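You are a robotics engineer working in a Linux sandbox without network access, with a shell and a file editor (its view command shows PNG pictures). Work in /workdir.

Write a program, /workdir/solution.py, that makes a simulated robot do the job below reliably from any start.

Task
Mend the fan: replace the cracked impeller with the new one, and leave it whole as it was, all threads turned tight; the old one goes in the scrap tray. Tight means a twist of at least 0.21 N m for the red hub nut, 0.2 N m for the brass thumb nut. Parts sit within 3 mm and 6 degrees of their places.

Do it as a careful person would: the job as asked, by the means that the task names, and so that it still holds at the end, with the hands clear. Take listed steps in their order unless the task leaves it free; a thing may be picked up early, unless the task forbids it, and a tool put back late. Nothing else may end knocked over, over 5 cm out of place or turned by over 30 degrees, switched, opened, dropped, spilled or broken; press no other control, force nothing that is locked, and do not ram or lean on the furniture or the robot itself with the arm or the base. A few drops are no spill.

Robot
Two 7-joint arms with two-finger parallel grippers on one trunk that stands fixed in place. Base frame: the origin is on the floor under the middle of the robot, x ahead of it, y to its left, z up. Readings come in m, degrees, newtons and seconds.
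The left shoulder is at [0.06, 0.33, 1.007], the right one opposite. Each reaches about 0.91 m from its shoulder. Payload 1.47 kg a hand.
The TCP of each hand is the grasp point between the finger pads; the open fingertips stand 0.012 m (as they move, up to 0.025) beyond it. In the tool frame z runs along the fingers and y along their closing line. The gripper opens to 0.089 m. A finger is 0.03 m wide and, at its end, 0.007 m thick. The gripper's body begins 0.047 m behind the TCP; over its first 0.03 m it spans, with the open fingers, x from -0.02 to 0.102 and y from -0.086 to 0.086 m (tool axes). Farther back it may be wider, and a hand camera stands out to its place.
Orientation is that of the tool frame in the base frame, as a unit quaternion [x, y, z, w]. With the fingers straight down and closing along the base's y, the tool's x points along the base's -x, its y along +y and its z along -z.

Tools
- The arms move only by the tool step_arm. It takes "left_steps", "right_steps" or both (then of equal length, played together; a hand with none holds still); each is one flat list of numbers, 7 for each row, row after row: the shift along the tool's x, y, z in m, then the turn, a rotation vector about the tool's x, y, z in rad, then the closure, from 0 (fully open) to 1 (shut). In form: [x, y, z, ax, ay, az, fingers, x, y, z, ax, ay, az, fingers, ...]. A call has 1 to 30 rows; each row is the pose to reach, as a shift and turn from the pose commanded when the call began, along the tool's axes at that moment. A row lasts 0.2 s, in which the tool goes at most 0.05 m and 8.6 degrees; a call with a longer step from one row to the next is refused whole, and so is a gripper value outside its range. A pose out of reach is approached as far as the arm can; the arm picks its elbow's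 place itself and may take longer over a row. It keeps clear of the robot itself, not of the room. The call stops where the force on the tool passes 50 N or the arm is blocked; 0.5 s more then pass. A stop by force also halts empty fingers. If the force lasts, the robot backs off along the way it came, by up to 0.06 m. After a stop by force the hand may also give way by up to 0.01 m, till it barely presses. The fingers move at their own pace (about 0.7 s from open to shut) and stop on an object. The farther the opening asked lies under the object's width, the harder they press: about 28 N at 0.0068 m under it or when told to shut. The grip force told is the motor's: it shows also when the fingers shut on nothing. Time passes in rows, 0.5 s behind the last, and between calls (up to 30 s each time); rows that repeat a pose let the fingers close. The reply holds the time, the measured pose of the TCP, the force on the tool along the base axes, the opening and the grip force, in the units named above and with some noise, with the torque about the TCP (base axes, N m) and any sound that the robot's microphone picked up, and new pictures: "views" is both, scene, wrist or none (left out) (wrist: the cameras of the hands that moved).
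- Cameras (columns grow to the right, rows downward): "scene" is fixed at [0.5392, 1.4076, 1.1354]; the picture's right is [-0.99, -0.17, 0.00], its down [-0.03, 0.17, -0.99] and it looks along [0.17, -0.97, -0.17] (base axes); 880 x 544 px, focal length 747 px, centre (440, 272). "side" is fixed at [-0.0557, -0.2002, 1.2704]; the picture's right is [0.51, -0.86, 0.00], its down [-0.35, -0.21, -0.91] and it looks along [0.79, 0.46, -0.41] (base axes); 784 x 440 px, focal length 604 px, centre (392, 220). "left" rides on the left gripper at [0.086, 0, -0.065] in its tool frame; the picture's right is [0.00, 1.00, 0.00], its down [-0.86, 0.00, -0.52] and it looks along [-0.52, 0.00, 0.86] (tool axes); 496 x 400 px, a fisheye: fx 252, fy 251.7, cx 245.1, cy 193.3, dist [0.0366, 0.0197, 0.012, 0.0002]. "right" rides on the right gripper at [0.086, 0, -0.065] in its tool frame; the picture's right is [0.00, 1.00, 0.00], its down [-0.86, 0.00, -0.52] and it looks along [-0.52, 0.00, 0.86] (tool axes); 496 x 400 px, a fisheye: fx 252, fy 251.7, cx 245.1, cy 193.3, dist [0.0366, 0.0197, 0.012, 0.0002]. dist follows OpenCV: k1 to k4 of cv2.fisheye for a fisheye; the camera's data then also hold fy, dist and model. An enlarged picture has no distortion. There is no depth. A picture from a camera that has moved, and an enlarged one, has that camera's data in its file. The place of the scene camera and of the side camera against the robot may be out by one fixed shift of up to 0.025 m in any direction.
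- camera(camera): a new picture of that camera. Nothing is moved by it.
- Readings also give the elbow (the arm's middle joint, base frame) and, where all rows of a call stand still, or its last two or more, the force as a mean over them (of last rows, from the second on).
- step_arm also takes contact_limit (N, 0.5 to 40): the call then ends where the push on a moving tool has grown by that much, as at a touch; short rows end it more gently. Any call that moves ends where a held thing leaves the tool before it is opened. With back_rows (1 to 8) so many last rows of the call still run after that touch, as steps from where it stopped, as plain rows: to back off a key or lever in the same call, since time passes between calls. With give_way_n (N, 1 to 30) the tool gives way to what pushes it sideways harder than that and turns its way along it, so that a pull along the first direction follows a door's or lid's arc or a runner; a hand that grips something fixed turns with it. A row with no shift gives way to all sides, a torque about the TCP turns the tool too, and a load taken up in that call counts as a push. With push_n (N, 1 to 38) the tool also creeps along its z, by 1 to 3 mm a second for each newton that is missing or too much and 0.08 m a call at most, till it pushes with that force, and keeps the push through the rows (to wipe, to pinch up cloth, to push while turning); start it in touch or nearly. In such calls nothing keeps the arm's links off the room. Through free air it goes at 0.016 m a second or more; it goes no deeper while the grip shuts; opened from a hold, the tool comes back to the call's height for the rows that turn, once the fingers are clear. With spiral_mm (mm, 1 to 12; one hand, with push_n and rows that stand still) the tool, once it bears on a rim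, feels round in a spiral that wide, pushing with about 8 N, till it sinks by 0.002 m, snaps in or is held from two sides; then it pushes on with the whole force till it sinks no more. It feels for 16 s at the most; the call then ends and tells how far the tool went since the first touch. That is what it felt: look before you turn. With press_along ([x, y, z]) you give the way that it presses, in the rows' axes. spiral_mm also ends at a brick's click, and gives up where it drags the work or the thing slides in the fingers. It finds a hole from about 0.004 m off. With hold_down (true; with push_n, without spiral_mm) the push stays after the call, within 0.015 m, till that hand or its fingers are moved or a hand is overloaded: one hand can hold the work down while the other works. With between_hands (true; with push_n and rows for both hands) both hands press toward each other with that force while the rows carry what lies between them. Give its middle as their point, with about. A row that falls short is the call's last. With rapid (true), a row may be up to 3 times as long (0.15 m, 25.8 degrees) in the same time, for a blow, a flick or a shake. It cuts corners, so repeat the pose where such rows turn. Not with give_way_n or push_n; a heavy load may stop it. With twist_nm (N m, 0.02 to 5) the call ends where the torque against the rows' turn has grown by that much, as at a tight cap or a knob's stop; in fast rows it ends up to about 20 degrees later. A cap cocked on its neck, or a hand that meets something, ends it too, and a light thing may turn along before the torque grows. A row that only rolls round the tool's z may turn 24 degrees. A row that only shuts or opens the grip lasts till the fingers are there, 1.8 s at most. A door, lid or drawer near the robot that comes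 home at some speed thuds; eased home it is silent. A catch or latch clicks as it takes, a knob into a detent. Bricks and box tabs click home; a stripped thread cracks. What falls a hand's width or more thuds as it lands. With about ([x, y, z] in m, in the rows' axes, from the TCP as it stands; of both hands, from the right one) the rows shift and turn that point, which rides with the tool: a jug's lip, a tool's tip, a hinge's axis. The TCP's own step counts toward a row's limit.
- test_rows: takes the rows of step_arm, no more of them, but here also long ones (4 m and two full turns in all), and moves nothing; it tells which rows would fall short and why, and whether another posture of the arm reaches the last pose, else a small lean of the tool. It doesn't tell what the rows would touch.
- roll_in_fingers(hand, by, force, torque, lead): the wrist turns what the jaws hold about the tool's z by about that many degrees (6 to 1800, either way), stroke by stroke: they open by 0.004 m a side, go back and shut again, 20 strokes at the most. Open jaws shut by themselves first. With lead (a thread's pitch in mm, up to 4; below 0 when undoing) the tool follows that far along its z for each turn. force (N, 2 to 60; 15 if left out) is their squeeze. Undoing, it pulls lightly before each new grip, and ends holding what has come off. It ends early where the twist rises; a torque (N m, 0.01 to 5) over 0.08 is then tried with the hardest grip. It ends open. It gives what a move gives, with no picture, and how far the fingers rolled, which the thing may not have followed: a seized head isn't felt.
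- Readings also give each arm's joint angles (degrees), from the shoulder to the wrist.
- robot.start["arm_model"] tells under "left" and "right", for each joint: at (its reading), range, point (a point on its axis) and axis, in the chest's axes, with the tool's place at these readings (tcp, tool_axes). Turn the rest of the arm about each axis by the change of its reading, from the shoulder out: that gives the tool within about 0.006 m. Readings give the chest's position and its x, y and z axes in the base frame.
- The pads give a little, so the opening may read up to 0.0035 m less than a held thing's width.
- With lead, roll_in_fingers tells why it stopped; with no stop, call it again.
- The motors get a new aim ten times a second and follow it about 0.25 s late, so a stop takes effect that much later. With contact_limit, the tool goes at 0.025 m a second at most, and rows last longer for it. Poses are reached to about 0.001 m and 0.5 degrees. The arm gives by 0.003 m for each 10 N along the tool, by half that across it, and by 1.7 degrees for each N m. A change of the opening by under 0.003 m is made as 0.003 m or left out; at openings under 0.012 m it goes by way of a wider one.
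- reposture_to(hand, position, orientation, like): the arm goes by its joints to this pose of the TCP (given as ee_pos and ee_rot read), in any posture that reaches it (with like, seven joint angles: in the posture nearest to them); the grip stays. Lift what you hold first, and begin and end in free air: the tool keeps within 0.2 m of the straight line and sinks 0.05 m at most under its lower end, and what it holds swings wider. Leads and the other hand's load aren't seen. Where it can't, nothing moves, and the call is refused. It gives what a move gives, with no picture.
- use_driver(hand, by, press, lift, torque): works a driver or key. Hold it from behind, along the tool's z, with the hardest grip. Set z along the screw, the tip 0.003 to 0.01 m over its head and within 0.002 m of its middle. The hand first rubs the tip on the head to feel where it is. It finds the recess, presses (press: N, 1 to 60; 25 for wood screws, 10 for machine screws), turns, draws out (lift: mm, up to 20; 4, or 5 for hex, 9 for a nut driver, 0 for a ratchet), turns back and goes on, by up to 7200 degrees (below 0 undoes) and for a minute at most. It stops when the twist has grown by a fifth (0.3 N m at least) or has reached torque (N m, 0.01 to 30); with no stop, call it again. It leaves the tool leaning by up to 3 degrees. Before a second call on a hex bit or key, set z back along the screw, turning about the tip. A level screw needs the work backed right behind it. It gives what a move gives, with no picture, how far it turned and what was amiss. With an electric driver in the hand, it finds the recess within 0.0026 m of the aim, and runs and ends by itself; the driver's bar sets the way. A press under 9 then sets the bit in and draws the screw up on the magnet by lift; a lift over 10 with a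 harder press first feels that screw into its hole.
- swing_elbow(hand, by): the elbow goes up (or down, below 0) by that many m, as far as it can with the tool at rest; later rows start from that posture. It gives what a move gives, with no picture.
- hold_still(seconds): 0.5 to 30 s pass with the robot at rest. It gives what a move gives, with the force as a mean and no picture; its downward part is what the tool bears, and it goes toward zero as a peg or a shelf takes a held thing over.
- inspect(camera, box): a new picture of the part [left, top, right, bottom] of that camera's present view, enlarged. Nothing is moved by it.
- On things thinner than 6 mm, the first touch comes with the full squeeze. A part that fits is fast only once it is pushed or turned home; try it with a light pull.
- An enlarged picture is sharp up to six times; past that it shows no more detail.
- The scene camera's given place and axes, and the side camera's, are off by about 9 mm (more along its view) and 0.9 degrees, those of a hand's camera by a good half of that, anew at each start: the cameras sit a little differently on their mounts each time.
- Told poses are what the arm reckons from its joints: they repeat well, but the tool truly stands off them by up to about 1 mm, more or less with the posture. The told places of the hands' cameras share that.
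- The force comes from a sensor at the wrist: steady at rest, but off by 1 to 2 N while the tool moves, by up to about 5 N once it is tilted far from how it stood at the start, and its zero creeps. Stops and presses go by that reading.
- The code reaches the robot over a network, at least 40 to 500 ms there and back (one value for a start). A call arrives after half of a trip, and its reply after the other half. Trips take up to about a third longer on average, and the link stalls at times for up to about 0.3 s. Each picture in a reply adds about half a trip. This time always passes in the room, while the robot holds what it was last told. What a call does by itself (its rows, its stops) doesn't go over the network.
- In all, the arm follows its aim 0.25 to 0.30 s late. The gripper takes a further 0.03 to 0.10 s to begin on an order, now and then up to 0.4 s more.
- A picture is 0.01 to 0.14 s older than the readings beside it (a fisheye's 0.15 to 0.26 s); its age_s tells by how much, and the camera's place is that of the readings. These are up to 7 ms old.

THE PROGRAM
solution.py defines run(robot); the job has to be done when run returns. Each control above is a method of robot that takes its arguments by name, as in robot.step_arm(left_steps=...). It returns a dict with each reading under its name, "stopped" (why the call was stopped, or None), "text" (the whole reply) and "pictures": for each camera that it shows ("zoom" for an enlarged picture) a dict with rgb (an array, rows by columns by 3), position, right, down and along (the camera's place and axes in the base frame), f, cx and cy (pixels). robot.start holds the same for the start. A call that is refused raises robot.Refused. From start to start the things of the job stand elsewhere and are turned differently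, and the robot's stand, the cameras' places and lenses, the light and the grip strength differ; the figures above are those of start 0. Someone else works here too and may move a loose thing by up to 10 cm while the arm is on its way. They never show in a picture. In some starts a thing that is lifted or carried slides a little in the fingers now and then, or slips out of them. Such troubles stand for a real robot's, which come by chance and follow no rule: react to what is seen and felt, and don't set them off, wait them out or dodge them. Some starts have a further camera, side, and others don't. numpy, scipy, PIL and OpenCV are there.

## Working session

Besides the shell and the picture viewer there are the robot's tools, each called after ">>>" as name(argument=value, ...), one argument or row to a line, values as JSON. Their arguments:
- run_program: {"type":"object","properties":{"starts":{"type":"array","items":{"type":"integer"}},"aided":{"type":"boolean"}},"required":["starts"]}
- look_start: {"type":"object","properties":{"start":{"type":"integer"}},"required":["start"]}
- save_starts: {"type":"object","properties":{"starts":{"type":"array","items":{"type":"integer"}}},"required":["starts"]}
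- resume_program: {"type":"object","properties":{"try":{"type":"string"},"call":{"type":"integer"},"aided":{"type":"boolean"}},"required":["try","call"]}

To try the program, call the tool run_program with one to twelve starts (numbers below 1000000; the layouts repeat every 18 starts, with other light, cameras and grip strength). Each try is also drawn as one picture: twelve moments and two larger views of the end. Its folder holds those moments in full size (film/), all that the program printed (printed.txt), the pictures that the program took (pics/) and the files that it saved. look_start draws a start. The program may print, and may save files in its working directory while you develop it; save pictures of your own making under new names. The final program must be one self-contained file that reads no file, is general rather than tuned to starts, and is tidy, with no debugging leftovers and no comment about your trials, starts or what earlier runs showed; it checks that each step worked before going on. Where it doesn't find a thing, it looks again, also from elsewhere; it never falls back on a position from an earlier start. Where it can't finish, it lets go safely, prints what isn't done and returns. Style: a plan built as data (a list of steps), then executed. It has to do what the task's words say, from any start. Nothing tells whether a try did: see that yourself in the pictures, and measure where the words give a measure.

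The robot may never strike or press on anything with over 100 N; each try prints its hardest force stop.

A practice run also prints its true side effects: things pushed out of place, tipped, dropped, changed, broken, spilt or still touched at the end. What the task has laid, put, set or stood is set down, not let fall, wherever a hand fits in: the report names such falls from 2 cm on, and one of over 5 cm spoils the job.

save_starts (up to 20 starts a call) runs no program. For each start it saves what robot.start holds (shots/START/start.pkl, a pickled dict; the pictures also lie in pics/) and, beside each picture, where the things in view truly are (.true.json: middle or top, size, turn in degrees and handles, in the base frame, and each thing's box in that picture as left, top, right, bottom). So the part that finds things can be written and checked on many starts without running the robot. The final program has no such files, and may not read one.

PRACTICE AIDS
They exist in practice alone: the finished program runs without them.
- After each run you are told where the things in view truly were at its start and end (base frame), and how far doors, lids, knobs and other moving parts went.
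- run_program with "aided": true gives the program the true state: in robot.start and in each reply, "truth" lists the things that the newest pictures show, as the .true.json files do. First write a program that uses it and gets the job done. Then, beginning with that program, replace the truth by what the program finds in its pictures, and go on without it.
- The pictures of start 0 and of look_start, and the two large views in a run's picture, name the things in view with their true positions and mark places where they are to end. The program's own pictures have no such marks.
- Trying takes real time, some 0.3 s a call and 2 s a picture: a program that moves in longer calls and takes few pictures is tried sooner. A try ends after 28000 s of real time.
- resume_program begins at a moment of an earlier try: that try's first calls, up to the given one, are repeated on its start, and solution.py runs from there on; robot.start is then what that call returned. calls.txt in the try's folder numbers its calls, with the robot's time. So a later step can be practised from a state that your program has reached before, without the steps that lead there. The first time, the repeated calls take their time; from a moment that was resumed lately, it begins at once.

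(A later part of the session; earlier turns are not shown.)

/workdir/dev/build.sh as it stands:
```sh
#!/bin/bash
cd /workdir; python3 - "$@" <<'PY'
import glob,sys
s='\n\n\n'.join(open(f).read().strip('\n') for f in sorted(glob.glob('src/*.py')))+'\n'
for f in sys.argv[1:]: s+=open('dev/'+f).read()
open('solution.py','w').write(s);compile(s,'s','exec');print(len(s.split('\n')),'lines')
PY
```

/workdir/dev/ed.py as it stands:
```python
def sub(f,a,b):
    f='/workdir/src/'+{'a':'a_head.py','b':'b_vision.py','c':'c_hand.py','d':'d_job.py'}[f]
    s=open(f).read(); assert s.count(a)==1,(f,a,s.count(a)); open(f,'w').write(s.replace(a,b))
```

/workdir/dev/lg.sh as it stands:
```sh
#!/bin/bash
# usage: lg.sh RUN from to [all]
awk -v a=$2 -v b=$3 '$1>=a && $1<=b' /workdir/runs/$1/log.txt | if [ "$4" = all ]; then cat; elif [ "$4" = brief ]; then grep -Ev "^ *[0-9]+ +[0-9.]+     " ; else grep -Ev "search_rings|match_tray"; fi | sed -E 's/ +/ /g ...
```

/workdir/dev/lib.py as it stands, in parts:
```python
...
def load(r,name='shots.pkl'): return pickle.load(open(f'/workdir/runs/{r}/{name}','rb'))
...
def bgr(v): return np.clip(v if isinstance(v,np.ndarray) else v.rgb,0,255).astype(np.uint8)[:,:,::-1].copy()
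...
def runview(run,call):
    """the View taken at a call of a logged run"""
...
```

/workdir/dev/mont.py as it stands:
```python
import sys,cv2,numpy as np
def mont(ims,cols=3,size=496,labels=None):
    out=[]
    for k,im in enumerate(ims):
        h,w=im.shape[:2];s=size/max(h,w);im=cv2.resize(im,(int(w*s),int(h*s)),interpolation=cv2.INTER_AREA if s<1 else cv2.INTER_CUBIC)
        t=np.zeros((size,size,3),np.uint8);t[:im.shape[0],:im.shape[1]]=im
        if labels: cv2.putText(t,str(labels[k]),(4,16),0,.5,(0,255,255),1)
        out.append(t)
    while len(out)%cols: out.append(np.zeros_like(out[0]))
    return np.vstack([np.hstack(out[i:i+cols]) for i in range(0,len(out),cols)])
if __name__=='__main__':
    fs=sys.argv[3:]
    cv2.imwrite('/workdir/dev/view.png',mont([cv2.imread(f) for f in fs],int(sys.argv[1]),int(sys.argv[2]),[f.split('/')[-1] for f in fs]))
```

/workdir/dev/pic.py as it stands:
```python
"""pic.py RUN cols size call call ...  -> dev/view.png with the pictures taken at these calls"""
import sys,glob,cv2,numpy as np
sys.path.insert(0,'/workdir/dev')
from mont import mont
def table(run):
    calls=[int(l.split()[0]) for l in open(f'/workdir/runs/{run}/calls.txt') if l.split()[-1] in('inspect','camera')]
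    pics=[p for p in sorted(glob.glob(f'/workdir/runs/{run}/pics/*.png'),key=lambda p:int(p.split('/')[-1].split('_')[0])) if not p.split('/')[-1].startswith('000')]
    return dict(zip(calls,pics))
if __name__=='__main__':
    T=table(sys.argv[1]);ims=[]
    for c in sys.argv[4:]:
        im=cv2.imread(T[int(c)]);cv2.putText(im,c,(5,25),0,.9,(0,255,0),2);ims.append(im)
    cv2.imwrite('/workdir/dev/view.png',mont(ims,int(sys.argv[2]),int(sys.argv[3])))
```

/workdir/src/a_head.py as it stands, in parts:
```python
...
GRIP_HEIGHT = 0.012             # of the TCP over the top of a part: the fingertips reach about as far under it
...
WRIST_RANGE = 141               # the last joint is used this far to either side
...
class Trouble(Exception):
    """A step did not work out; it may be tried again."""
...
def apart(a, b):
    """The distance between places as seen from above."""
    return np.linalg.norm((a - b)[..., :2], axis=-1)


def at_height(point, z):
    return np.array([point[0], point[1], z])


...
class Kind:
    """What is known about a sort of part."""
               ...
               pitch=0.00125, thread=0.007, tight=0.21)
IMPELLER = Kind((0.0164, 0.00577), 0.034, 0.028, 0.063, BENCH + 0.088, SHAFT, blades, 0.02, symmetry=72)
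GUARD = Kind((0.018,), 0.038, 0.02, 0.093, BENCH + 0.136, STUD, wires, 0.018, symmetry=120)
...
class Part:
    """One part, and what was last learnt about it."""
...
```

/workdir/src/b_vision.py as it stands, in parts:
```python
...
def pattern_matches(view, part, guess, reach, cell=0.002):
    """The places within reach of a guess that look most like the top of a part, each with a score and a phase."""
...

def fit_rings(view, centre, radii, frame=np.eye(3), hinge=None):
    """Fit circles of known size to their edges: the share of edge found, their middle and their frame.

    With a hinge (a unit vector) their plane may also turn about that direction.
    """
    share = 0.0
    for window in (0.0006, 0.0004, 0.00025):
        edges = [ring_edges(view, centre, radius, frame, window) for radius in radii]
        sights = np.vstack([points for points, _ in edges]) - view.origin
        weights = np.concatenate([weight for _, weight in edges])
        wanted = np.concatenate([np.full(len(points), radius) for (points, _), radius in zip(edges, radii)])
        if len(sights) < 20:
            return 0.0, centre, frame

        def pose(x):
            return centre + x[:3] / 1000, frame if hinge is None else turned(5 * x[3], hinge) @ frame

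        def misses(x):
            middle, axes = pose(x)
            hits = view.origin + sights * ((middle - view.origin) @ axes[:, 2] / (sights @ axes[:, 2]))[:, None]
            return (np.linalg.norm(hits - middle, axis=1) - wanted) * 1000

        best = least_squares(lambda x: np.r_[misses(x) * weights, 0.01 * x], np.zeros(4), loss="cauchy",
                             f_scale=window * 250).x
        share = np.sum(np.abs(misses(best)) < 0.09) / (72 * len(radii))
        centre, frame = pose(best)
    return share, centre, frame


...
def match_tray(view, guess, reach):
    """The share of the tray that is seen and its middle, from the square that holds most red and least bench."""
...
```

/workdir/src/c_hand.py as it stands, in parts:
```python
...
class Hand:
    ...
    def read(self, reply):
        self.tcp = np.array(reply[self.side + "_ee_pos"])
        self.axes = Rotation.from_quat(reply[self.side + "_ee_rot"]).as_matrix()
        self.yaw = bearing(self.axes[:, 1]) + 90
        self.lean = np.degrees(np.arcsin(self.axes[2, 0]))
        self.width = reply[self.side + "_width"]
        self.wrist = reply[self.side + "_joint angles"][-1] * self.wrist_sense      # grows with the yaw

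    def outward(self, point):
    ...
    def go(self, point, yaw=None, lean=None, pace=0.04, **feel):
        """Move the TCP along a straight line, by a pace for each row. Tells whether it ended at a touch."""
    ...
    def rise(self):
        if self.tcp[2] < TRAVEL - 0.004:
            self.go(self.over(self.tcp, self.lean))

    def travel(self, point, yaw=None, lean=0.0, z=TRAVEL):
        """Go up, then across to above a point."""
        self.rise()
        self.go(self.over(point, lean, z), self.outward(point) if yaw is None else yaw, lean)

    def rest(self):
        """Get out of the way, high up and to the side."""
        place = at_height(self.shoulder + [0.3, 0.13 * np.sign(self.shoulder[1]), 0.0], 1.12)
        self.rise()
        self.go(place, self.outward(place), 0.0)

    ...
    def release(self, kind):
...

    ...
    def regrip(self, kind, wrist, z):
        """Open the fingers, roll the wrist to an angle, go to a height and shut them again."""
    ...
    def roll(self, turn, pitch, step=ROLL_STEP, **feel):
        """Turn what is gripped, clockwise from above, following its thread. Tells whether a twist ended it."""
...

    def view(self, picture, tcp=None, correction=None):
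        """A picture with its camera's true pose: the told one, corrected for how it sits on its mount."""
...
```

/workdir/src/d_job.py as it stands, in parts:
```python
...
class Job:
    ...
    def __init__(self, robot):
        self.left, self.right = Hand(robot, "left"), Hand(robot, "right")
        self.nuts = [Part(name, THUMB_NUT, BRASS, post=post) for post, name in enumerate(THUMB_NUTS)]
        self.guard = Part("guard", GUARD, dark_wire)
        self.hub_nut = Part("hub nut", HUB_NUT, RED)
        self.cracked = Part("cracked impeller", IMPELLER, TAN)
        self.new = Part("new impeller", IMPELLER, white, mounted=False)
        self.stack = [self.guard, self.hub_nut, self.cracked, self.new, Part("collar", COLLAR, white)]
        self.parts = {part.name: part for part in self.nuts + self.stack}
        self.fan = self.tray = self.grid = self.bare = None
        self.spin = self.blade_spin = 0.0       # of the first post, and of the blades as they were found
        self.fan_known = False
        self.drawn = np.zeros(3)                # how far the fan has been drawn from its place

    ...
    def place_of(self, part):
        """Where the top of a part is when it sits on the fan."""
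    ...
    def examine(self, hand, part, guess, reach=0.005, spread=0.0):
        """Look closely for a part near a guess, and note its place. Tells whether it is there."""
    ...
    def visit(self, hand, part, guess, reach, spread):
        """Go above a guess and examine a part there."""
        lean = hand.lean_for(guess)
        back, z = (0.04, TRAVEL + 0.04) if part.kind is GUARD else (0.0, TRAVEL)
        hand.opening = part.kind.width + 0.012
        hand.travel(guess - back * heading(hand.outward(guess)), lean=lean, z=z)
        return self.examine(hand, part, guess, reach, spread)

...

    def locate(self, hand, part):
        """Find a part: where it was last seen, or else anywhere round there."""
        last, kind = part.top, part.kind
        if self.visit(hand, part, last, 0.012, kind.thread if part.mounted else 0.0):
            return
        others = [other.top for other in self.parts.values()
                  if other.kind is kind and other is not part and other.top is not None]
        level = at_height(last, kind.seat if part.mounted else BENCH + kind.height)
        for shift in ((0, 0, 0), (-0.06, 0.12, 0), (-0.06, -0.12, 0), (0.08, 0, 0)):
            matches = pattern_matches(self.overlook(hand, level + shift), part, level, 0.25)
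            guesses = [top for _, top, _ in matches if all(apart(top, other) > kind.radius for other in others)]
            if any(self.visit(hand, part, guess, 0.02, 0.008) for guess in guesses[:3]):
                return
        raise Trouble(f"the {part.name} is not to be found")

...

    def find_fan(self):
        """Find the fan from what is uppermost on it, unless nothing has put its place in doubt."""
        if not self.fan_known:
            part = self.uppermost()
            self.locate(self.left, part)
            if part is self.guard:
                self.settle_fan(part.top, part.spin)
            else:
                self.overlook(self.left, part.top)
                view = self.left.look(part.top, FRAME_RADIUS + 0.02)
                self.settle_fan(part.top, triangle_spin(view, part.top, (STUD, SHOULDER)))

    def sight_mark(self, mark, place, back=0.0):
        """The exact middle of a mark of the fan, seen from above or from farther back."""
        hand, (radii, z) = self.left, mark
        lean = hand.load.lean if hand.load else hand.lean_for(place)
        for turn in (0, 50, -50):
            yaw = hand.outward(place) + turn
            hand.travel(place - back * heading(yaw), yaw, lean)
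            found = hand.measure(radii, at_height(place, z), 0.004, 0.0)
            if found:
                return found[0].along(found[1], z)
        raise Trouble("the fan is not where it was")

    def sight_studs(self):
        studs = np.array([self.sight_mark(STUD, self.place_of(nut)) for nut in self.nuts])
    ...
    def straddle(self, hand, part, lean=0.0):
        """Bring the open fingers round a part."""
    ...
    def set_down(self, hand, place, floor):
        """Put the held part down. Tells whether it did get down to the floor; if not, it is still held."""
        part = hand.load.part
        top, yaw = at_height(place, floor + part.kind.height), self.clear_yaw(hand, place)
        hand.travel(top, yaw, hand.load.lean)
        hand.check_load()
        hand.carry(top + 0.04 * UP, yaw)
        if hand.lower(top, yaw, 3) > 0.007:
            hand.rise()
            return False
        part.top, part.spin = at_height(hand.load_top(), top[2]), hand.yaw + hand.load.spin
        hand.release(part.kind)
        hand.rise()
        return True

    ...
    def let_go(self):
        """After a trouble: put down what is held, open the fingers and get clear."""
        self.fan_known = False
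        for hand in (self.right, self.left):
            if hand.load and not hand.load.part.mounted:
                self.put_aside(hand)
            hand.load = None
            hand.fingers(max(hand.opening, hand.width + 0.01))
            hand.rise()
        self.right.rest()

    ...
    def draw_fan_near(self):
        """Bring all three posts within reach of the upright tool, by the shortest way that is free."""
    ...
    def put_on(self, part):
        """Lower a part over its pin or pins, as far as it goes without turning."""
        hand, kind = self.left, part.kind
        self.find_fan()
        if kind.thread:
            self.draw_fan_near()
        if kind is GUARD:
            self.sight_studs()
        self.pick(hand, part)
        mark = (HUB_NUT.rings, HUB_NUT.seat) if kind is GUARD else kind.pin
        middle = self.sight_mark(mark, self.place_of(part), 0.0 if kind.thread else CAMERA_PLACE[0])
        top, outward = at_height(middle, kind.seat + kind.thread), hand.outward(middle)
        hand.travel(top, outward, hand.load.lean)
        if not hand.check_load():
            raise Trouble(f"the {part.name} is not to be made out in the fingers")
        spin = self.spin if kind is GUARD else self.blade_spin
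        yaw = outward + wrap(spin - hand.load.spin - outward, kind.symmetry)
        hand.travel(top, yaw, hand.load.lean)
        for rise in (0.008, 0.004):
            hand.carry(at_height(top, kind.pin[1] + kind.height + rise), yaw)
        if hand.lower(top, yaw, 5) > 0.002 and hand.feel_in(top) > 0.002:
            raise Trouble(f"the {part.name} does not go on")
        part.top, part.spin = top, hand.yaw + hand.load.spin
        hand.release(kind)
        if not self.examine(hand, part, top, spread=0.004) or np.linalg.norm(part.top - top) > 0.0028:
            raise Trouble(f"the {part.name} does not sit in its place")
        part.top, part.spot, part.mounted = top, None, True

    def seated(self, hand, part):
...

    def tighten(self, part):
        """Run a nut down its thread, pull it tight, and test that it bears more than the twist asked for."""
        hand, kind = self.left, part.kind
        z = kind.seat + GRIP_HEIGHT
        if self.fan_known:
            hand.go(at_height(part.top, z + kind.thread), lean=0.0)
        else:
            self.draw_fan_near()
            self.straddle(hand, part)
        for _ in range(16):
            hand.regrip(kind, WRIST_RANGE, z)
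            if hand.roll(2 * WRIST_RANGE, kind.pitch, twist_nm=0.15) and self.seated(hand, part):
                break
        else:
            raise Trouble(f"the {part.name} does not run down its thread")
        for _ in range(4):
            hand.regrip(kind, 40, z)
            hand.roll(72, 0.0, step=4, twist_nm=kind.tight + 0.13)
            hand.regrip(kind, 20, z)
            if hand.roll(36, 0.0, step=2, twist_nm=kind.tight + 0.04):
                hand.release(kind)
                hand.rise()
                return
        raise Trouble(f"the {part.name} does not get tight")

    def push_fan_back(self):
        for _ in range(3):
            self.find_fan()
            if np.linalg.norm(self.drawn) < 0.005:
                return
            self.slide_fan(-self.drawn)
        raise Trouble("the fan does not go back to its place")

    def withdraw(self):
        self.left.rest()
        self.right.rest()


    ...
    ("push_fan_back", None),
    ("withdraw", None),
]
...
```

```bash
cd /workdir && for r in 5 4 0; do echo start $r; grep -E "examine .*nut True|STEP \('(tighten|put_on)|twist_nm': 0.(2|3)|TWIST|torque grew" runs/015_start$r/log.txt | awk '/STEP/{printf "\n%s %s %s: ",$4,$5,$6} /examine/{printf "[%s y%s] ",$(NF-4),$(NF-2)} /twist_nm/{for(i=1;i<=NF;i++) if($i=="Tz") t=$(i+1); r="-"; for(i=1;i<=NF;i++) if($i=="row") r=$(i+1); printf "(T%s row%s) ",t,r}' | grep -E "nut|first|second|third|hub" | paste -sd' ' | sed "s/('put_on'/\n/g"; done
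```

```text
start 5

, 'hub nut'): [0.755 y125.0] [0.755 y125.0] [0.85 y-131.0]  ('tighten', 'hub nut'): (T-0.3 row10) [0.843 y-140.0] (T-0.16 row12) (T-0.11 row11)  
, 'first thumb: [0.755 y-172.0] [0.755 y-172.0] [0.881 y-132.0]  ('tighten', 'first thumb: (T-0.04 row11) [0.875 y-146.0] (T-0.01 row7) (T-0.16 row4)  
, 'second thumb: [0.755 y-167.0] [0.755 y-167.0] [0.881 y-118.0]  ('tighten', 'second thumb: (T-0.08 row10) [0.875 y-127.0] (T0.06 row-) (T0.22 row-) (T0.02 row-) (T0.26 row-) (T-0.04 row-) (T0.04 row2)  
, 'third thumb: [0.755 y21.0] [0.755 y21.0] [0.881 y-127.0]  ('tighten', 'third thumb: (T-0.18 row10) [0.875 y-131.0] (T0.03 row-) (T0.0 row2) 
start 4

, 'hub nut'): [0.755 y145.0] [0.755 y145.0] [0.85 y-166.0]  ('tighten', 'hub nut'): (T-0.33 row10) [0.843 y-175.0] (T0.33 row-) (T0.03 row13)  
, 'first thumb: [0.755 y-112.0] [0.755 y-112.0] [0.881 y-161.0]  ('tighten', 'first thumb: (T-0.02 row10) [0.875 y-149.0] (T-0.12 row10) (T-0.08 row11)  
, 'second thumb: [0.755 y-87.0] [0.755 y-87.0] [0.881 y-149.0]  ('tighten', 'second thumb: (T0.0 row11) [0.875 y-144.0] (T-0.06 row10) (T-0.23 row9)  
, 'third thumb: [0.755 y-143.0] [0.755 y-143.0] [0.881 y-171.0]  ('tighten', 'third thumb: (T-0.06 row10) [0.875 y176.0] (T0.34 row-) (T-0.18 row3) 
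start 0

, 'hub nut'): [0.755 y158.0] [0.755 y158.0] [0.85 y-126.0]  ('tighten', 'hub nut'): (T-0.29 row10) [0.843 y-129.0] (T-0.31 row4) (T0.07 row14)  
, 'first thumb: [0.755 y151.0] [0.755 y151.0] [0.881 y-105.0]  ('tighten', 'first thumb: (T-0.2 row10) [0.875 y-105.0] (T0.11 row-) (T-0.16 row3)  
, 'second thumb: [0.755 y-161.0] [0.755 y-161.0] [0.881 y-111.0]  ('tighten', 'second thumb: (T-0.07 row10) [0.875 y-88.0] (T0.13 row-) (T-0.16 row3)  
, 'third thumb: [0.755 y5.0] [0.755 y5.0] [0.881 y-108.0]  ('tighten', 'third thumb: (T-0.29 row10) [0.875 y-104.0] (T-0.04 row3) (T-0.24 row10) 
```

```bash
cd /workdir/dev && python3 - <<'EOF'
from ed import sub
sub('a','Kind((0.0164, 0.00577)','Kind((0.01655, 0.0058)')
sub('b','''def fit_rings(view, centre, radii, frame=np.eye(3), hinge=None):
    """Fit circles of known size to their edges: the share of edge found, their middle and their frame.

    With a hinge (a unit vector) their plane may also turn about that direction.
    """
    share = 0.0
''','''def fit_rings(view, centre, radii, frame=np.eye(3), hinge=None):
    """Fit circles of known size to their edges: the share of edge found, their middle and their frame.

    With a hinge (a unit vector) their plane may also turn about that direction. A chamfer shows two edges, so the
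    fit begins at several distances.
    """
    return max((refine_rings(view, centre + (centre - view.origin) * farther, radii, frame, hinge)
                for farther in (0.0, 0.03, -0.03)), key=lambda entry: entry[0])


def refine_rings(view, centre, radii, frame, hinge):
    share = 0.0
''')
sub('c','''        self.width = reply[self.side + "_width"]
''','''        self.width = reply[self.side + "_width"]
        self.twist = reply[self.side + "_wrist_torque"][2]      # against a clockwise turn
''')
sub('d','''        hand.opening = part.kind.width + 0.012
        hand.travel(guess''','''        hand.rise()
        hand.opening = part.kind.width + 0.012
        hand.travel(guess''')
sub('d','''    def locate(self, hand, part):
        """Find a part: where it was last seen, or else anywhere round there."""
        last, kind = part.top, part.kind
        if self.visit(hand, part, last, 0.012, kind.thread if part.mounted else 0.0):
            return
''','''    def locate(self, hand, part):
        """Find a part: where it was last seen, or else anywhere round there."""
        last, kind = part.top, part.kind
        if self.visit(hand, part, last, 0.012, kind.thread if part.mounted else 0.0):
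            return
        if part.mounted and self.fan_known:
            self.lose_fan()
''')
sub('d','''    def find_fan(self):''','''    def lose_fan(self):
        self.fan_known = False
        raise Trouble("the fan is not where it was")

    def find_fan(self):''')
sub('d','''        raise Trouble("the fan is not where it was")

    def sight_studs''','''        return self.lose_fan()

    def sight_studs''')
sub('d','''        self.fan_known = False
        for hand in (self.right, self.left):''','''        for hand in (self.right, self.left):''')
sub('d','''        part.top, part.spin = top, hand.yaw + hand.load.spin
        hand.release(kind)
        if not self.examine(hand, part, top, spread=0.004) or np.linalg.norm(part.top - top) > 0.0028:
            raise Trouble(f"the {part.name} does not sit in its place")
        part.top, part.spot, part.mounted = top, None, True
''','''        part.top, part.spin, part.spot, part.mounted = top, hand.yaw + hand.load.spin, None, True
        hand.release(kind)
        seen = self.examine(hand, part, top, spread=0.004) if kind.thread else self.visit(hand, part, top, 0.012, 0.0)
        if not seen or apart(part.top, top) > 0.003 or abs(part.top[2] - top[2]) > 0.003:
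            raise Trouble(f"the {part.name} does not sit in its place")
        part.top = top
''')
s=open('/workdir/src/d_job.py').read()
a=s.index('    def tighten(self, part):');b=s.index('    def push_fan_back')
s=s[:a]+'''    def tighten(self, part):
        """Run a nut down its thread, then turn it on by small steps till it bears the twist asked for at rest."""
        hand, kind = self.left, part.kind
        z = kind.seat + GRIP_HEIGHT
        if np.linalg.norm(hand.tcp - part.top) < 0.025:
            hand.go(at_height(part.top, z + kind.thread), lean=0.0)
        else:
            self.draw_fan_near()
            self.straddle(hand, part)
        zero, borne = hand.twist, 0.0
        for _ in range(16):
            hand.regrip(kind, WRIST_RANGE, z)
            if hand.roll(2 * WRIST_RANGE, kind.pitch, twist_nm=0.15) and self.seated(hand, part):
                break
        else:
            raise Trouble(f"the {part.name} does not run down its thread")
        hand.regrip(kind, 90, z)
        for turn in range(0, 180, 3):
            hand.roll(3, 0.0)
            borne = max(borne, hand.twist - zero)
            if turn > 20 and hand.twist - zero > kind.tight + np.interp(turn, (60, 180), (0.08, 0.02)):
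                break
        hand.release(kind)
        hand.rise()
        if borne < kind.tight + 0.02:
            raise Trouble(f"the {part.name} bears only {borne:.2f} N m")
        print(f"The {part.name} bears {borne:.2f} N m.")

'''+s[b:]
open('/workdir/src/d_job.py','w').write(s)
sub('d','''    def withdraw(self):''','''    def look_over(self):
        """See that the guard and its nuts are down in their places."""
        self.fan_known = False
        self.find_fan()
        for part in (self.guard, *self.nuts):
            self.locate(self.left, part)
            if np.linalg.norm(part.top - self.place_of(part)) > 0.004:
                raise Trouble(f"the {part.name} is not in its place")

    def withdraw(self):''')
sub('d','''    ("withdraw", None),''','''    ("look_over", None),
    ("withdraw", None),''')
EOF
./build.sh dbg.py
```

```text
1200 lines
```

>>> run_program(
  starts=[0,1,2,3,6,7,8,9,12],
  aided=true,
)

```text
start 0: the program ran to its end; ended at 1173 s after 584 calls; force stops 0; side effects: none; picture: runs/016_start0/film.png
truly, at the start (base frame, m): fan motor middle [0.667, 0.301, 0.806], turned -47.0 degrees; new impeller middle [0.599, 0.026, 0.754], turned -100.0 degrees; fan guard middle [0.673, 0.307, 0.866], turned -47.0 degrees; red hub nut middle [0.667, 0.301, 0.835], turned -47.0 degrees; brass thumb nut middle [0.729, 0.358, 0.867], turned -47.0 degrees; brass thumb nut middle [0.587, 0.326, 0.867], turned -47.0 degrees; brass thumb nut middle [0.685, 0.219, 0.867], turned -47.0 degrees; cracked impeller middle [0.667, 0.301, 0.814], turned -47.0 degrees; scrap top [0.786, -0.045, 0.744], turned -90.0 degrees; scrap tray middle [0.786, -0.045, 0.755], turned -90.0 degrees
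truly, at the end (base frame, m): fan motor middle [0.666, 0.301, 0.806], turned -47.0 degrees; new impeller middle [0.667, 0.301, 0.814], turned -143.0 degrees; fan guard middle [0.673, 0.307, 0.866], turned -47.0 degrees; red hub nut middle [0.666, 0.301, 0.835], turned -142.0 degrees; brass thumb nut middle [0.727, 0.358, 0.867], turned -129.0 degrees; brass thumb nut middle [0.586, 0.326, 0.867], turned -124.0 degrees; brass thumb nut middle [0.685, 0.219, 0.867], turned -125.0 degrees; cracked impeller middle [0.789, -0.044, 0.758], turned -86.0 degrees; scrap top [0.786, -0.045, 0.744], turned -90.0 degrees
The hub nut bears 0.48 N m.
The first thumb nut bears 0.30 N m.
The second thumb nut bears 0.36 N m.
The third thumb nut bears 0.34 N m.
The fan is mended.

start 1: the program ran to its end; ended at 1304 s after 602 calls; force stops 0; side effects: none; picture: runs/016_start1/film.png
truly, at the start (base frame, m): fan motor middle [0.689, 0.177, 0.806], turned -103.0 degrees; new impeller middle [0.546, -0.194, 0.754], turned -110.0 degrees; fan guard middle [0.697, 0.175, 0.866], turned -103.0 degrees; red hub nut middle [0.689, 0.177, 0.835], turned -103.0 degrees; brass thumb nut middle [0.771, 0.158, 0.867], turned -103.0 degrees; brass thumb nut middle [0.664, 0.257, 0.867], turned -103.0 degrees; brass thumb nut middle [0.632, 0.115, 0.867], turned -103.0 degrees; cracked impeller middle [0.689, 0.177, 0.814], turned -103.0 degrees; scrap top [0.736, -0.145, 0.744], turned -90.0 degrees; scrap tray middle [0.736, -0.145, 0.755], turned -90.0 degrees
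truly, at the end (base frame, m): fan motor middle [0.689, 0.175, 0.806], turned -99.0 degrees; new impeller middle [0.69, 0.175, 0.814], turned -116.0 degrees; fan guard middle [0.698, 0.175, 0.866], turned -99.0 degrees; red hub nut middle [0.689, 0.175, 0.835], turned 177.0 degrees; brass thumb nut middle [0.772, 0.162, 0.867], turned -171.0 degrees; brass thumb nut middle [0.659, 0.254, 0.867], turned -160.0 degrees; brass thumb nut middle [0.636, 0.11, 0.867], turned -179.0 degrees; cracked impeller middle [0.739, -0.143, 0.758], turned -125.0 degrees; scrap top [0.736, -0.145, 0.744], turned -90.0 degrees; yellow lead middle [0.582, -0.54, 0.743]
The hub nut bears 0.43 N m.
The first thumb nut bears 0.30 N m.
The second thumb nut bears 0.32 N m.
The third thumb nut bears 0.31 N m.
The fan is mended.

start 2: the program ran to its end; ended at 1123 s after 624 calls; force stops 0; side effects: none; picture: runs/016_start2/film.png
truly, at the start (base frame, m): fan motor middle [0.63, 0.061, 0.806], turned -137.0 degrees; new impeller middle [0.492, -0.209, 0.754], turned -5.0 degrees; fan guard middle [0.636, 0.054, 0.866], turned -137.0 degrees; red hub nut middle [0.63, 0.061, 0.835], turned -137.0 degrees; brass thumb nut middle [0.688, -0.001, 0.867], turned -137.0 degrees; brass thumb nut middle [0.655, 0.141, 0.867], turned -137.0 degrees; brass thumb nut middle [0.548, 0.042, 0.867], turned -137.0 degrees; cracked impeller middle [0.63, 0.061, 0.814], turned -137.0 degrees; scrap top [0.686, -0.245, 0.744], turned -90.0 degrees
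truly, at the end (base frame, m): fan motor middle [0.627, 0.061, 0.806], turned -144.0 degrees; new impeller middle [0.628, 0.061, 0.814], turned -1.0 degrees; fan guard middle [0.633, 0.053, 0.866], turned -144.0 degrees; red hub nut middle [0.627, 0.061, 0.835], turned 143.0 degrees; brass thumb nut middle [0.676, -0.007, 0.867], turned 158.0 degrees; brass thumb nut middle [0.662, 0.137, 0.867], turned 154.0 degrees; brass thumb nut middle [0.544, 0.053, 0.867], turned -160.0 degrees; cracked impeller middle [0.688, -0.244, 0.758], turned -110.0 degrees; scrap top [0.686, -0.245, 0.744], turned -90.0 degrees
The hub nut bears 0.44 N m.
The first thumb nut bears 0.32 N m.
The second thumb nut bears 0.33 N m.
put on third thumb nut: the third thumb nut is no longer where it was
The third thumb nut bears 0.31 N m.
The fan is mended.

start 3: the program ran to its end; ended at 1076 s after 542 calls; force stops 0; side effects: none; picture: runs/016_start3/film.png
truly, at the start (base frame, m): fan motor middle [0.593, 0.296, 0.806], turned -31.0 degrees; new impeller middle [0.49, 0.002, 0.754], turned 26.0 degrees; fan guard middle [0.597, 0.303, 0.866], turned -31.0 degrees; red hub nut middle [0.593, 0.296, 0.835], turned -31.0 degrees; brass thumb nut middle [0.636, 0.368, 0.867], turned -31.0 degrees; brass thumb nut middle [0.509, 0.298, 0.867], turned -31.0 degrees; brass thumb nut middle [0.633, 0.222, 0.867], turned -31.0 degrees; cracked impeller middle [0.592, 0.296, 0.814], turned -31.0 degrees; scrap top [0.716, -0.043, 0.744], turned 131.0 degrees
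truly, at the end (base frame, m): fan motor middle [0.592, 0.297, 0.806], turned -31.0 degrees; new impeller middle [0.592, 0.296, 0.814], turned 40.0 degrees; fan guard middle [0.597, 0.304, 0.866], turned -31.0 degrees; red hub nut middle [0.592, 0.297, 0.835], turned -94.0 degrees; brass thumb nut middle [0.636, 0.368, 0.867], turned -86.0 degrees; brass thumb nut middle [0.508, 0.299, 0.867], turned -97.0 degrees; brass thumb nut middle [0.632, 0.223, 0.867], turned -97.0 degrees; cracked impeller middle [0.716, -0.044, 0.758], turned -61.0 degrees; scrap top [0.716, -0.043, 0.744], turned 131.0 degrees; yellow lead middle [0.532, -0.54, 0.743]
The hub nut bears 0.40 N m.
The first thumb nut bears 0.35 N m.
The second thumb nut bears 0.30 N m.
The third thumb nut bears 0.32 N m.
The fan is mended.

start 6: the program ran to its end; ended at 1023 s after 547 calls; force stops 0; side effects: none; picture: runs/016_start6/film.png
truly, at the start (base frame, m): fan motor middle [0.59, 0.348, 0.806], turned -107.0 degrees; new impeller middle [0.452, 0.12, 0.754], turned 164.0 degrees; fan guard middle [0.599, 0.345, 0.866], turned -107.0 degrees; red hub nut middle [0.59, 0.348, 0.835], turned -107.0 degrees; brass thumb nut middle [0.671, 0.323, 0.867], turned -107.0 degrees; brass thumb nut middle [0.572, 0.43, 0.867], turned -107.0 degrees; brass thumb nut middle [0.529, 0.291, 0.867], turned -107.0 degrees; cracked impeller middle [0.591, 0.348, 0.814], turned -107.0 degrees; scrap top [0.636, -0.095, 0.744], turned -90.0 degrees; scrap tray middle [0.636, -0.095, 0.755], turned -90.0 degrees
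truly, at the end (base frame, m): fan motor middle [0.59, 0.348, 0.806], turned -107.0 degrees; new impeller middle [0.591, 0.348, 0.814], turned 180.0 degrees; fan guard middle [0.599, 0.345, 0.866], turned -108.0 degrees; red hub nut middle [0.59, 0.348, 0.835], turned -159.0 degrees; brass thumb nut middle [0.67, 0.323, 0.867], turned 135.0 degrees; brass thumb nut middle [0.572, 0.43, 0.867], turned -173.0 degrees; brass thumb nut middle [0.528, 0.291, 0.867], turned -158.0 degrees; cracked impeller middle [0.641, -0.096, 0.758], turned -147.0 degrees; scrap top [0.636, -0.095, 0.744], turned -90.0 degrees; yellow lead middle [0.482, -0.49, 0.743]; yellow plug middle [0.61, -0.46, 0.748], turned -90.0 degrees
The hub nut bears 0.43 N m.
The first thumb nut bears 0.32 N m.
The second thumb nut bears 0.33 N m.
The third thumb nut bears 0.32 N m.
The fan is mended.

start 7: the program ran to its end; ended at 289 s after 148 calls; force stops 0; side effects: none; picture: runs/016_start7/film.png
truly, at the start (base frame, m): fan motor middle [0.654, 0.142, 0.806], turned -98.0 degrees; new impeller middle [0.541, -0.157, 0.754], turned 30.0 degrees; fan guard middle [0.663, 0.141, 0.866], turned -98.0 degrees; red hub nut middle [0.654, 0.142, 0.835], turned -98.0 degrees; brass thumb nut middle [0.737, 0.13, 0.867], turned -98.0 degrees; brass thumb nut middle [0.623, 0.22, 0.867], turned -98.0 degrees; brass thumb nut middle [0.602, 0.076, 0.867], turned -98.0 degrees; cracked impeller middle [0.654, 0.143, 0.814], turned -98.0 degrees; scrap top [0.736, -0.095, 0.744], turned -90.0 degrees
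truly, at the end (base frame, m): fan motor middle [0.654, 0.142, 0.806], turned -98.0 degrees; new impeller middle [0.541, -0.157, 0.754], turned 30.0 degrees; fan guard middle [0.663, 0.141, 0.866], turned -98.0 degrees; red hub nut middle [0.654, 0.142, 0.835], turned -98.0 degrees; brass thumb nut middle [0.737, 0.13, 0.867], turned -98.0 degrees; brass thumb nut middle [0.623, 0.22, 0.867], turned -98.0 degrees; brass thumb nut middle [0.602, 0.076, 0.867], turned -98.0 degrees; cracked impeller middle [0.654, 0.143, 0.814], turned -98.0 degrees; scrap top [0.736, -0.095, 0.744], turned -90.0 degrees; scrap tray middle [0.736, -0.095, 0.755], turned -90.0 degrees; yellow lead middle [0.582, -0.49, 0.743]
survey: the fan, the new impeller and the tray are not all to be seen
survey: the fan, the new impeller and the tray are not all to be seen
survey: the fan, the new impeller and the tray are not all to be seen
survey: the fan, the new impeller and the tray are not all to be seen
survey: the fan, the new impeller and the tray are not all to be seen
Not done: survey; tune camera; look closer; draw fan near; make room; unscrew first thumb nut; set aside first thumb nut; unscrew second thumb nut; set aside second thumb nut; unscrew third thumb nut; set aside third thumb nut; set aside guard; unscrew hub nut; set aside hub nut; scrap cracked impeller; put on new impeller; put on hub nut; tighten hub nut; put on guard; put on first thumb nut; tighten first thumb nut; put on second thumb nut; tighten second thumb nut; put on third thumb nut; tighten third thumb nut; push fan back; look over; withdraw

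start 8: the program ran to its end; ended at 279 s after 150 calls; force stops 0; side effects: none; picture: runs/016_start8/film.png
truly, at the start (base frame, m): fan motor middle [0.48, 0.031, 0.806], turned -109.0 degrees; new impeller middle [0.356, -0.231, 0.754], turned -58.0 degrees; fan guard middle [0.488, 0.029, 0.866], turned -109.0 degrees; red hub nut middle [0.48, 0.031, 0.835], turned -109.0 degrees; brass thumb nut middle [0.56, 0.004, 0.867], turned -109.0 degrees; brass thumb nut middle [0.464, 0.114, 0.867], turned -109.0 degrees; brass thumb nut middle [0.417, -0.024, 0.867], turned -109.0 degrees; cracked impeller middle [0.48, 0.032, 0.814], turned -109.0 degrees; scrap top [0.586, -0.195, 0.744], turned -90.0 degrees; scrap tray middle [0.586, -0.195, 0.755], turned -90.0 degrees; leaflet middle [0.75, 0.141, 0.873], turned -99.0 degrees
truly, at the end (base frame, m): fan motor middle [0.48, 0.031, 0.806], turned -109.0 degrees; new impeller middle [0.356, -0.231, 0.754], turned -58.0 degrees; fan guard middle [0.488, 0.029, 0.866], turned -109.0 degrees; red hub nut middle [0.48, 0.031, 0.835], turned -109.0 degrees; brass thumb nut middle [0.365, 0.195, 0.747], turned -89.0 degrees; brass thumb nut middle [0.464, 0.114, 0.873], turned -21.0 degrees; brass thumb nut middle [0.417, -0.024, 0.867], turned -109.0 degrees; cracked impeller middle [0.48, 0.032, 0.814], turned -109.0 degrees; scrap top [0.586, -0.195, 0.744], turned -90.0 degrees; leaflet middle [0.75, 0.141, 0.873], turned -99.0 degrees; scrap tray middle [0.586, -0.195, 0.755], turned -90.0 degrees; yellow lead middle [0.432, -0.59, 0.743]; yellow plug middle [0.56, -0.56, 0.748], turned -90.0 degrees
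unscrew second thumb nut: the second thumb nut slipped out of the fingers
unscrew second thumb nut: the second thumb nut is no longer where it was
unscrew second thumb nut: the second thumb nut is no longer where it was
unscrew second thumb nut: the second thumb nut is no longer where it was
unscrew second thumb nut: the second thumb nut is no longer where it was
Not done: unscrew second thumb nut; set aside second thumb nut; unscrew third thumb nut; set aside third thumb nut; set aside guard; unscrew hub nut; set aside hub nut; scrap cracked impeller; put on new impeller; put on hub nut; tighten hub nut; put on guard; put on first thumb nut; tighten first thumb nut; put on second thumb nut; tighten second thumb nut; put on third thumb nut; tighten third thumb nut; push fan back; look over; withdraw

start 9: the program ran to its end; ended at 1091 s after 627 calls; force stops 0; side effects: none; picture: runs/016_start9/film.png
truly, at the start (base frame, m): fan motor middle [0.559, 0.204, 0.806], turned -41.0 degrees; new impeller middle [0.484, -0.096, 0.754], turned -25.0 degrees; fan guard middle [0.565, 0.211, 0.866], turned -41.0 degrees; red hub nut middle [0.559, 0.204, 0.835], turned -41.0 degrees; brass thumb nut middle [0.614, 0.268, 0.867], turned -41.0 degrees; brass thumb nut middle [0.477, 0.22, 0.867], turned -41.0 degrees; brass thumb nut middle [0.586, 0.125, 0.867], turned -41.0 degrees; cracked impeller middle [0.559, 0.205, 0.814], turned -41.0 degrees; scrap top [0.686, -0.145, 0.744], turned -90.0 degrees; scrap tray middle [0.686, -0.145, 0.755], turned -90.0 degrees
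truly, at the end (base frame, m): fan motor middle [0.559, 0.204, 0.806], turned -41.0 degrees; new impeller middle [0.559, 0.204, 0.814], turned 30.0 degrees; fan guard middle [0.565, 0.21, 0.866], turned -41.0 degrees; red hub nut middle [0.559, 0.204, 0.835], turned -107.0 degrees; brass thumb nut middle [0.614, 0.267, 0.867], turned -102.0 degrees; brass thumb nut middle [0.477, 0.221, 0.867], turned -108.0 degrees; brass thumb nut middle [0.586, 0.125, 0.867], turned -104.0 degrees; cracked impeller middle [0.686, -0.142, 0.758], turned -60.0 degrees; scrap top [0.686, -0.145, 0.744], turned -90.0 degrees; yellow lead middle [0.532, -0.54, 0.743]
scrap cracked impeller: the cracked impeller is no longer where it was
The hub nut bears 0.32 N m.
The first thumb nut bears 0.34 N m.
The second thumb nut bears 0.34 N m.
The third thumb nut bears 0.35 N m.
The fan is mended.

start 12: the program ran to its end; ended at 1164 s after 607 calls; force stops 0; side effects: none; picture: runs/016_start12/film.png
truly, at the start (base frame, m): fan motor middle [0.69, 0.063, 0.806], turned -97.0 degrees; new impeller middle [0.537, -0.244, 0.754], turned -43.0 degrees; fan guard middle [0.699, 0.062, 0.866], turned -97.0 degrees; red hub nut middle [0.69, 0.063, 0.835], turned -97.0 degrees; brass thumb nut middle [0.773, 0.053, 0.867], turned -97.0 degrees; brass thumb nut middle [0.657, 0.14, 0.867], turned -97.0 degrees; brass thumb nut middle [0.64, -0.004, 0.867], turned -97.0 degrees; cracked impeller middle [0.69, 0.064, 0.814], turned -97.0 degrees; scrap top [0.736, -0.245, 0.744], turned -90.0 degrees; scrap tray middle [0.736, -0.245, 0.755], turned -90.0 degrees
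truly, at the end (base frame, m): fan motor middle [0.687, 0.065, 0.806], turned -83.0 degrees; new impeller middle [0.687, 0.065, 0.814], turned -11.0 degrees; fan guard middle [0.696, 0.066, 0.866], turned -83.0 degrees; red hub nut middle [0.687, 0.065, 0.835], turned -146.0 degrees; brass thumb nut middle [0.77, 0.075, 0.867], turned -146.0 degrees; brass thumb nut middle [0.636, 0.132, 0.867], turned -138.0 degrees; brass thumb nut middle [0.654, -0.013, 0.867], turned -142.0 degrees; cracked impeller middle [0.738, -0.243, 0.758], turned -78.0 degrees; scrap top [0.736, -0.245, 0.744], turned -90.0 degrees
The hub nut bears 0.42 N m.
The first thumb nut bears 0.34 N m.
The second thumb nut bears 0.32 N m.
The third thumb nut bears 0.32 N m.
The fan is mended.
```

```bash
cd /workdir; n=$(grep "slipped" runs/016_start8/log.txt | awk '{print $1}'|head -1); W=200 dev/lg.sh 016_start8 $((n-4)) $((n+12)) all | sed -E 's/lean [-0-9.]+ //'
```

```text
 106 219.9 search_rings 0.80 [0.4639 0.1133 0.881 ]
 106 219.9 fit_rings 0.98 [0.4638 0.1136 0.8811]
 106 219.9 examine second thumb nut True guess [0.4637 0.1139 0.881 ] -> [0.4638 0.1135 0.881 ] spin 0.0 | brass thumb nut [0.464, 0.114] top 0.881 yaw -28.0 tilt 0
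 107 221.2 l 2 [0.4637 0.1137 0.8931] yaw 112.3 J7 140.9 w 0.0344 F [-0.1, -0.4, -0.3] Tz -0.01 
 108 222.5 l 1 [0.4639 0.1137 0.8932] yaw 112.3 J7 141.3 w 0.0244 F [-0.7, -0.5, 0.4] Tz -0.02 
 109 224.3 l 6 [0.4635 0.1142 0.8966] yaw 112.3 J7 140.7 w 0.0244 F [0.0, -0.1, -0.2] Tz -0.02 {'cl': 4} 
 110 226.1 l 13 [0.4639 0.1135 0.923 ] yaw 112.3 J7 140.5 w 0.0 F [-0.2, -0.3, 0.2] Tz -0.01 {'cl': 6} stopped in row 8 : the held thing left the tool; the commanded p 
 110 226.1 TROUBLE the second thumb nut slipped out of the fingers
 111 226.9 r 1 [ 0.3602 -0.4594 1.1197] yaw -23.3 J7 15.2 w 0.0888 F [0.3, -0.1, -0.4] Tz 0.01 
 112 228.0 l 1 [0.4639 0.1135 0.923 ] yaw 112.3 J7 140.5 w 0.01 F [-0.2, -0.4, 0.2] Tz -0.01 
 113 229.2 l 2 [0.4638 0.1139 0.9397] yaw 112.3 J7 140.3 w 0.01 F [0.1, -0.3, -0.2] Tz -0.02 
 114 230.2 r 2 [ 0.3602 -0.4594 1.1197] yaw -23.3 J7 15.2 w 0.0888 F [0.2, -0.1, -0.5] Tz 0.0 
 115 234.9 l 20 [0.4637 0.1132 0.9405] yaw -28.5 J7 -0.2 w 0.0368 F [0.2, -0.4, 0.0] Tz -0.01 
 116 234.9 search_rings 0.46 [0.4811 0.1167 0.9168]
 117 234.9 search_rings 0.48 [0.4822 0.1157 0.9188]
 117 234.9 fit_rings 0.72 [0.4821 0.116 0.9184]
 117 234.9 examine second thumb nut True guess [0.464 0.1133 0.9108] -> [0.4821 0.116 0.9184] spin 0.0 | brass thumb nut [0.464, 0.114] top 0.881 yaw -21.0 tilt 0
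 118 239.1 l 16 [0.4826 0.1169 0.9392] yaw 80.2 J7 107.3 w 0.0368 F [-0.2, -0.4, -0.1] Tz -0.01 
 119 240.2 l 2 [0.4815 0.1151 0.9616] yaw 80.2 J7 107.3 w 0.0368 F [0.0, -0.4, 0.0] Tz 0.0 
 120 240.2 search_rings 0.18 [0.4834 0.1208 0.9184]
 120 240.2 examine second thumb nut False guess [0.4821 0.116 0.9184] -> [0.4821 0.116 0.9184] spin 0.0 | brass thumb nut [0.464, 0.114] top 0.881 yaw -21.0 tilt 0
 120 240.2 TROUBLE the second thumb nut is no longer where it was
 121 241.1 r 1 [ 0.3602 -0.4594 1.1197] yaw -23.3 J7 15.2 w 0.0888 F [0.1, -0.1, -0.4] Tz 0.0 
 122 242.2 l 1 [0.4815 0.1152 0.9614] yaw 80.2 J7 107.3 w 0.0468 F [-0.3, -0.4, 0.0] Tz 0.0 
```

```bash
cd /workdir/dev && python3 - <<'EOF'
from lib import *
import pic
run='016_start7';T=pic.table(run);calls=sorted(T)[2:14]
V=[runview(run,c) for c in calls]
G=Part('g',GUARD,dark_wire);N=Part('n',IMPELLER,white)
for nm,p,z in(('guard',G,.876),('new',N,.768)):
    print(nm,sorted([(round(float(s),2),k,np.round(t[:2],3).tolist()) for k,v in enumerate(V) for s,t,_ in pattern_matches(v,p,np.array([.6,v.origin[1],z]),.3)[:3]],reverse=True)[:7])
print([(round(s,2),np.round(t[:2],2).tolist()) for s,t in[match_tray(v,np.array([.62,v.origin[1]-.05,0]),.3) for v in V[2:4]]])
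cv2.imwrite('view.png',mont([bgr(v) for v in V[1:4]],3,496))
EOF
```

```text
guard [(0.26, 3, [0.666, 0.155]), (0.21, 11, [0.664, 0.158])]
new [(0.53, 11, [0.54, -0.154]), (0.52, 7, [0.548, -0.157]), (0.52, 3, [0.544, -0.155]), (0.5, 6, [0.546, -0.167]), (0.5, 2, [0.542, -0.165]), (0.48, 10, [0.536, -0.165]), (0.34, 6, [0.566, -0.089])]
[(1.0, [0.74, -0.1]), (1.0, [0.75, -0.09])]
```

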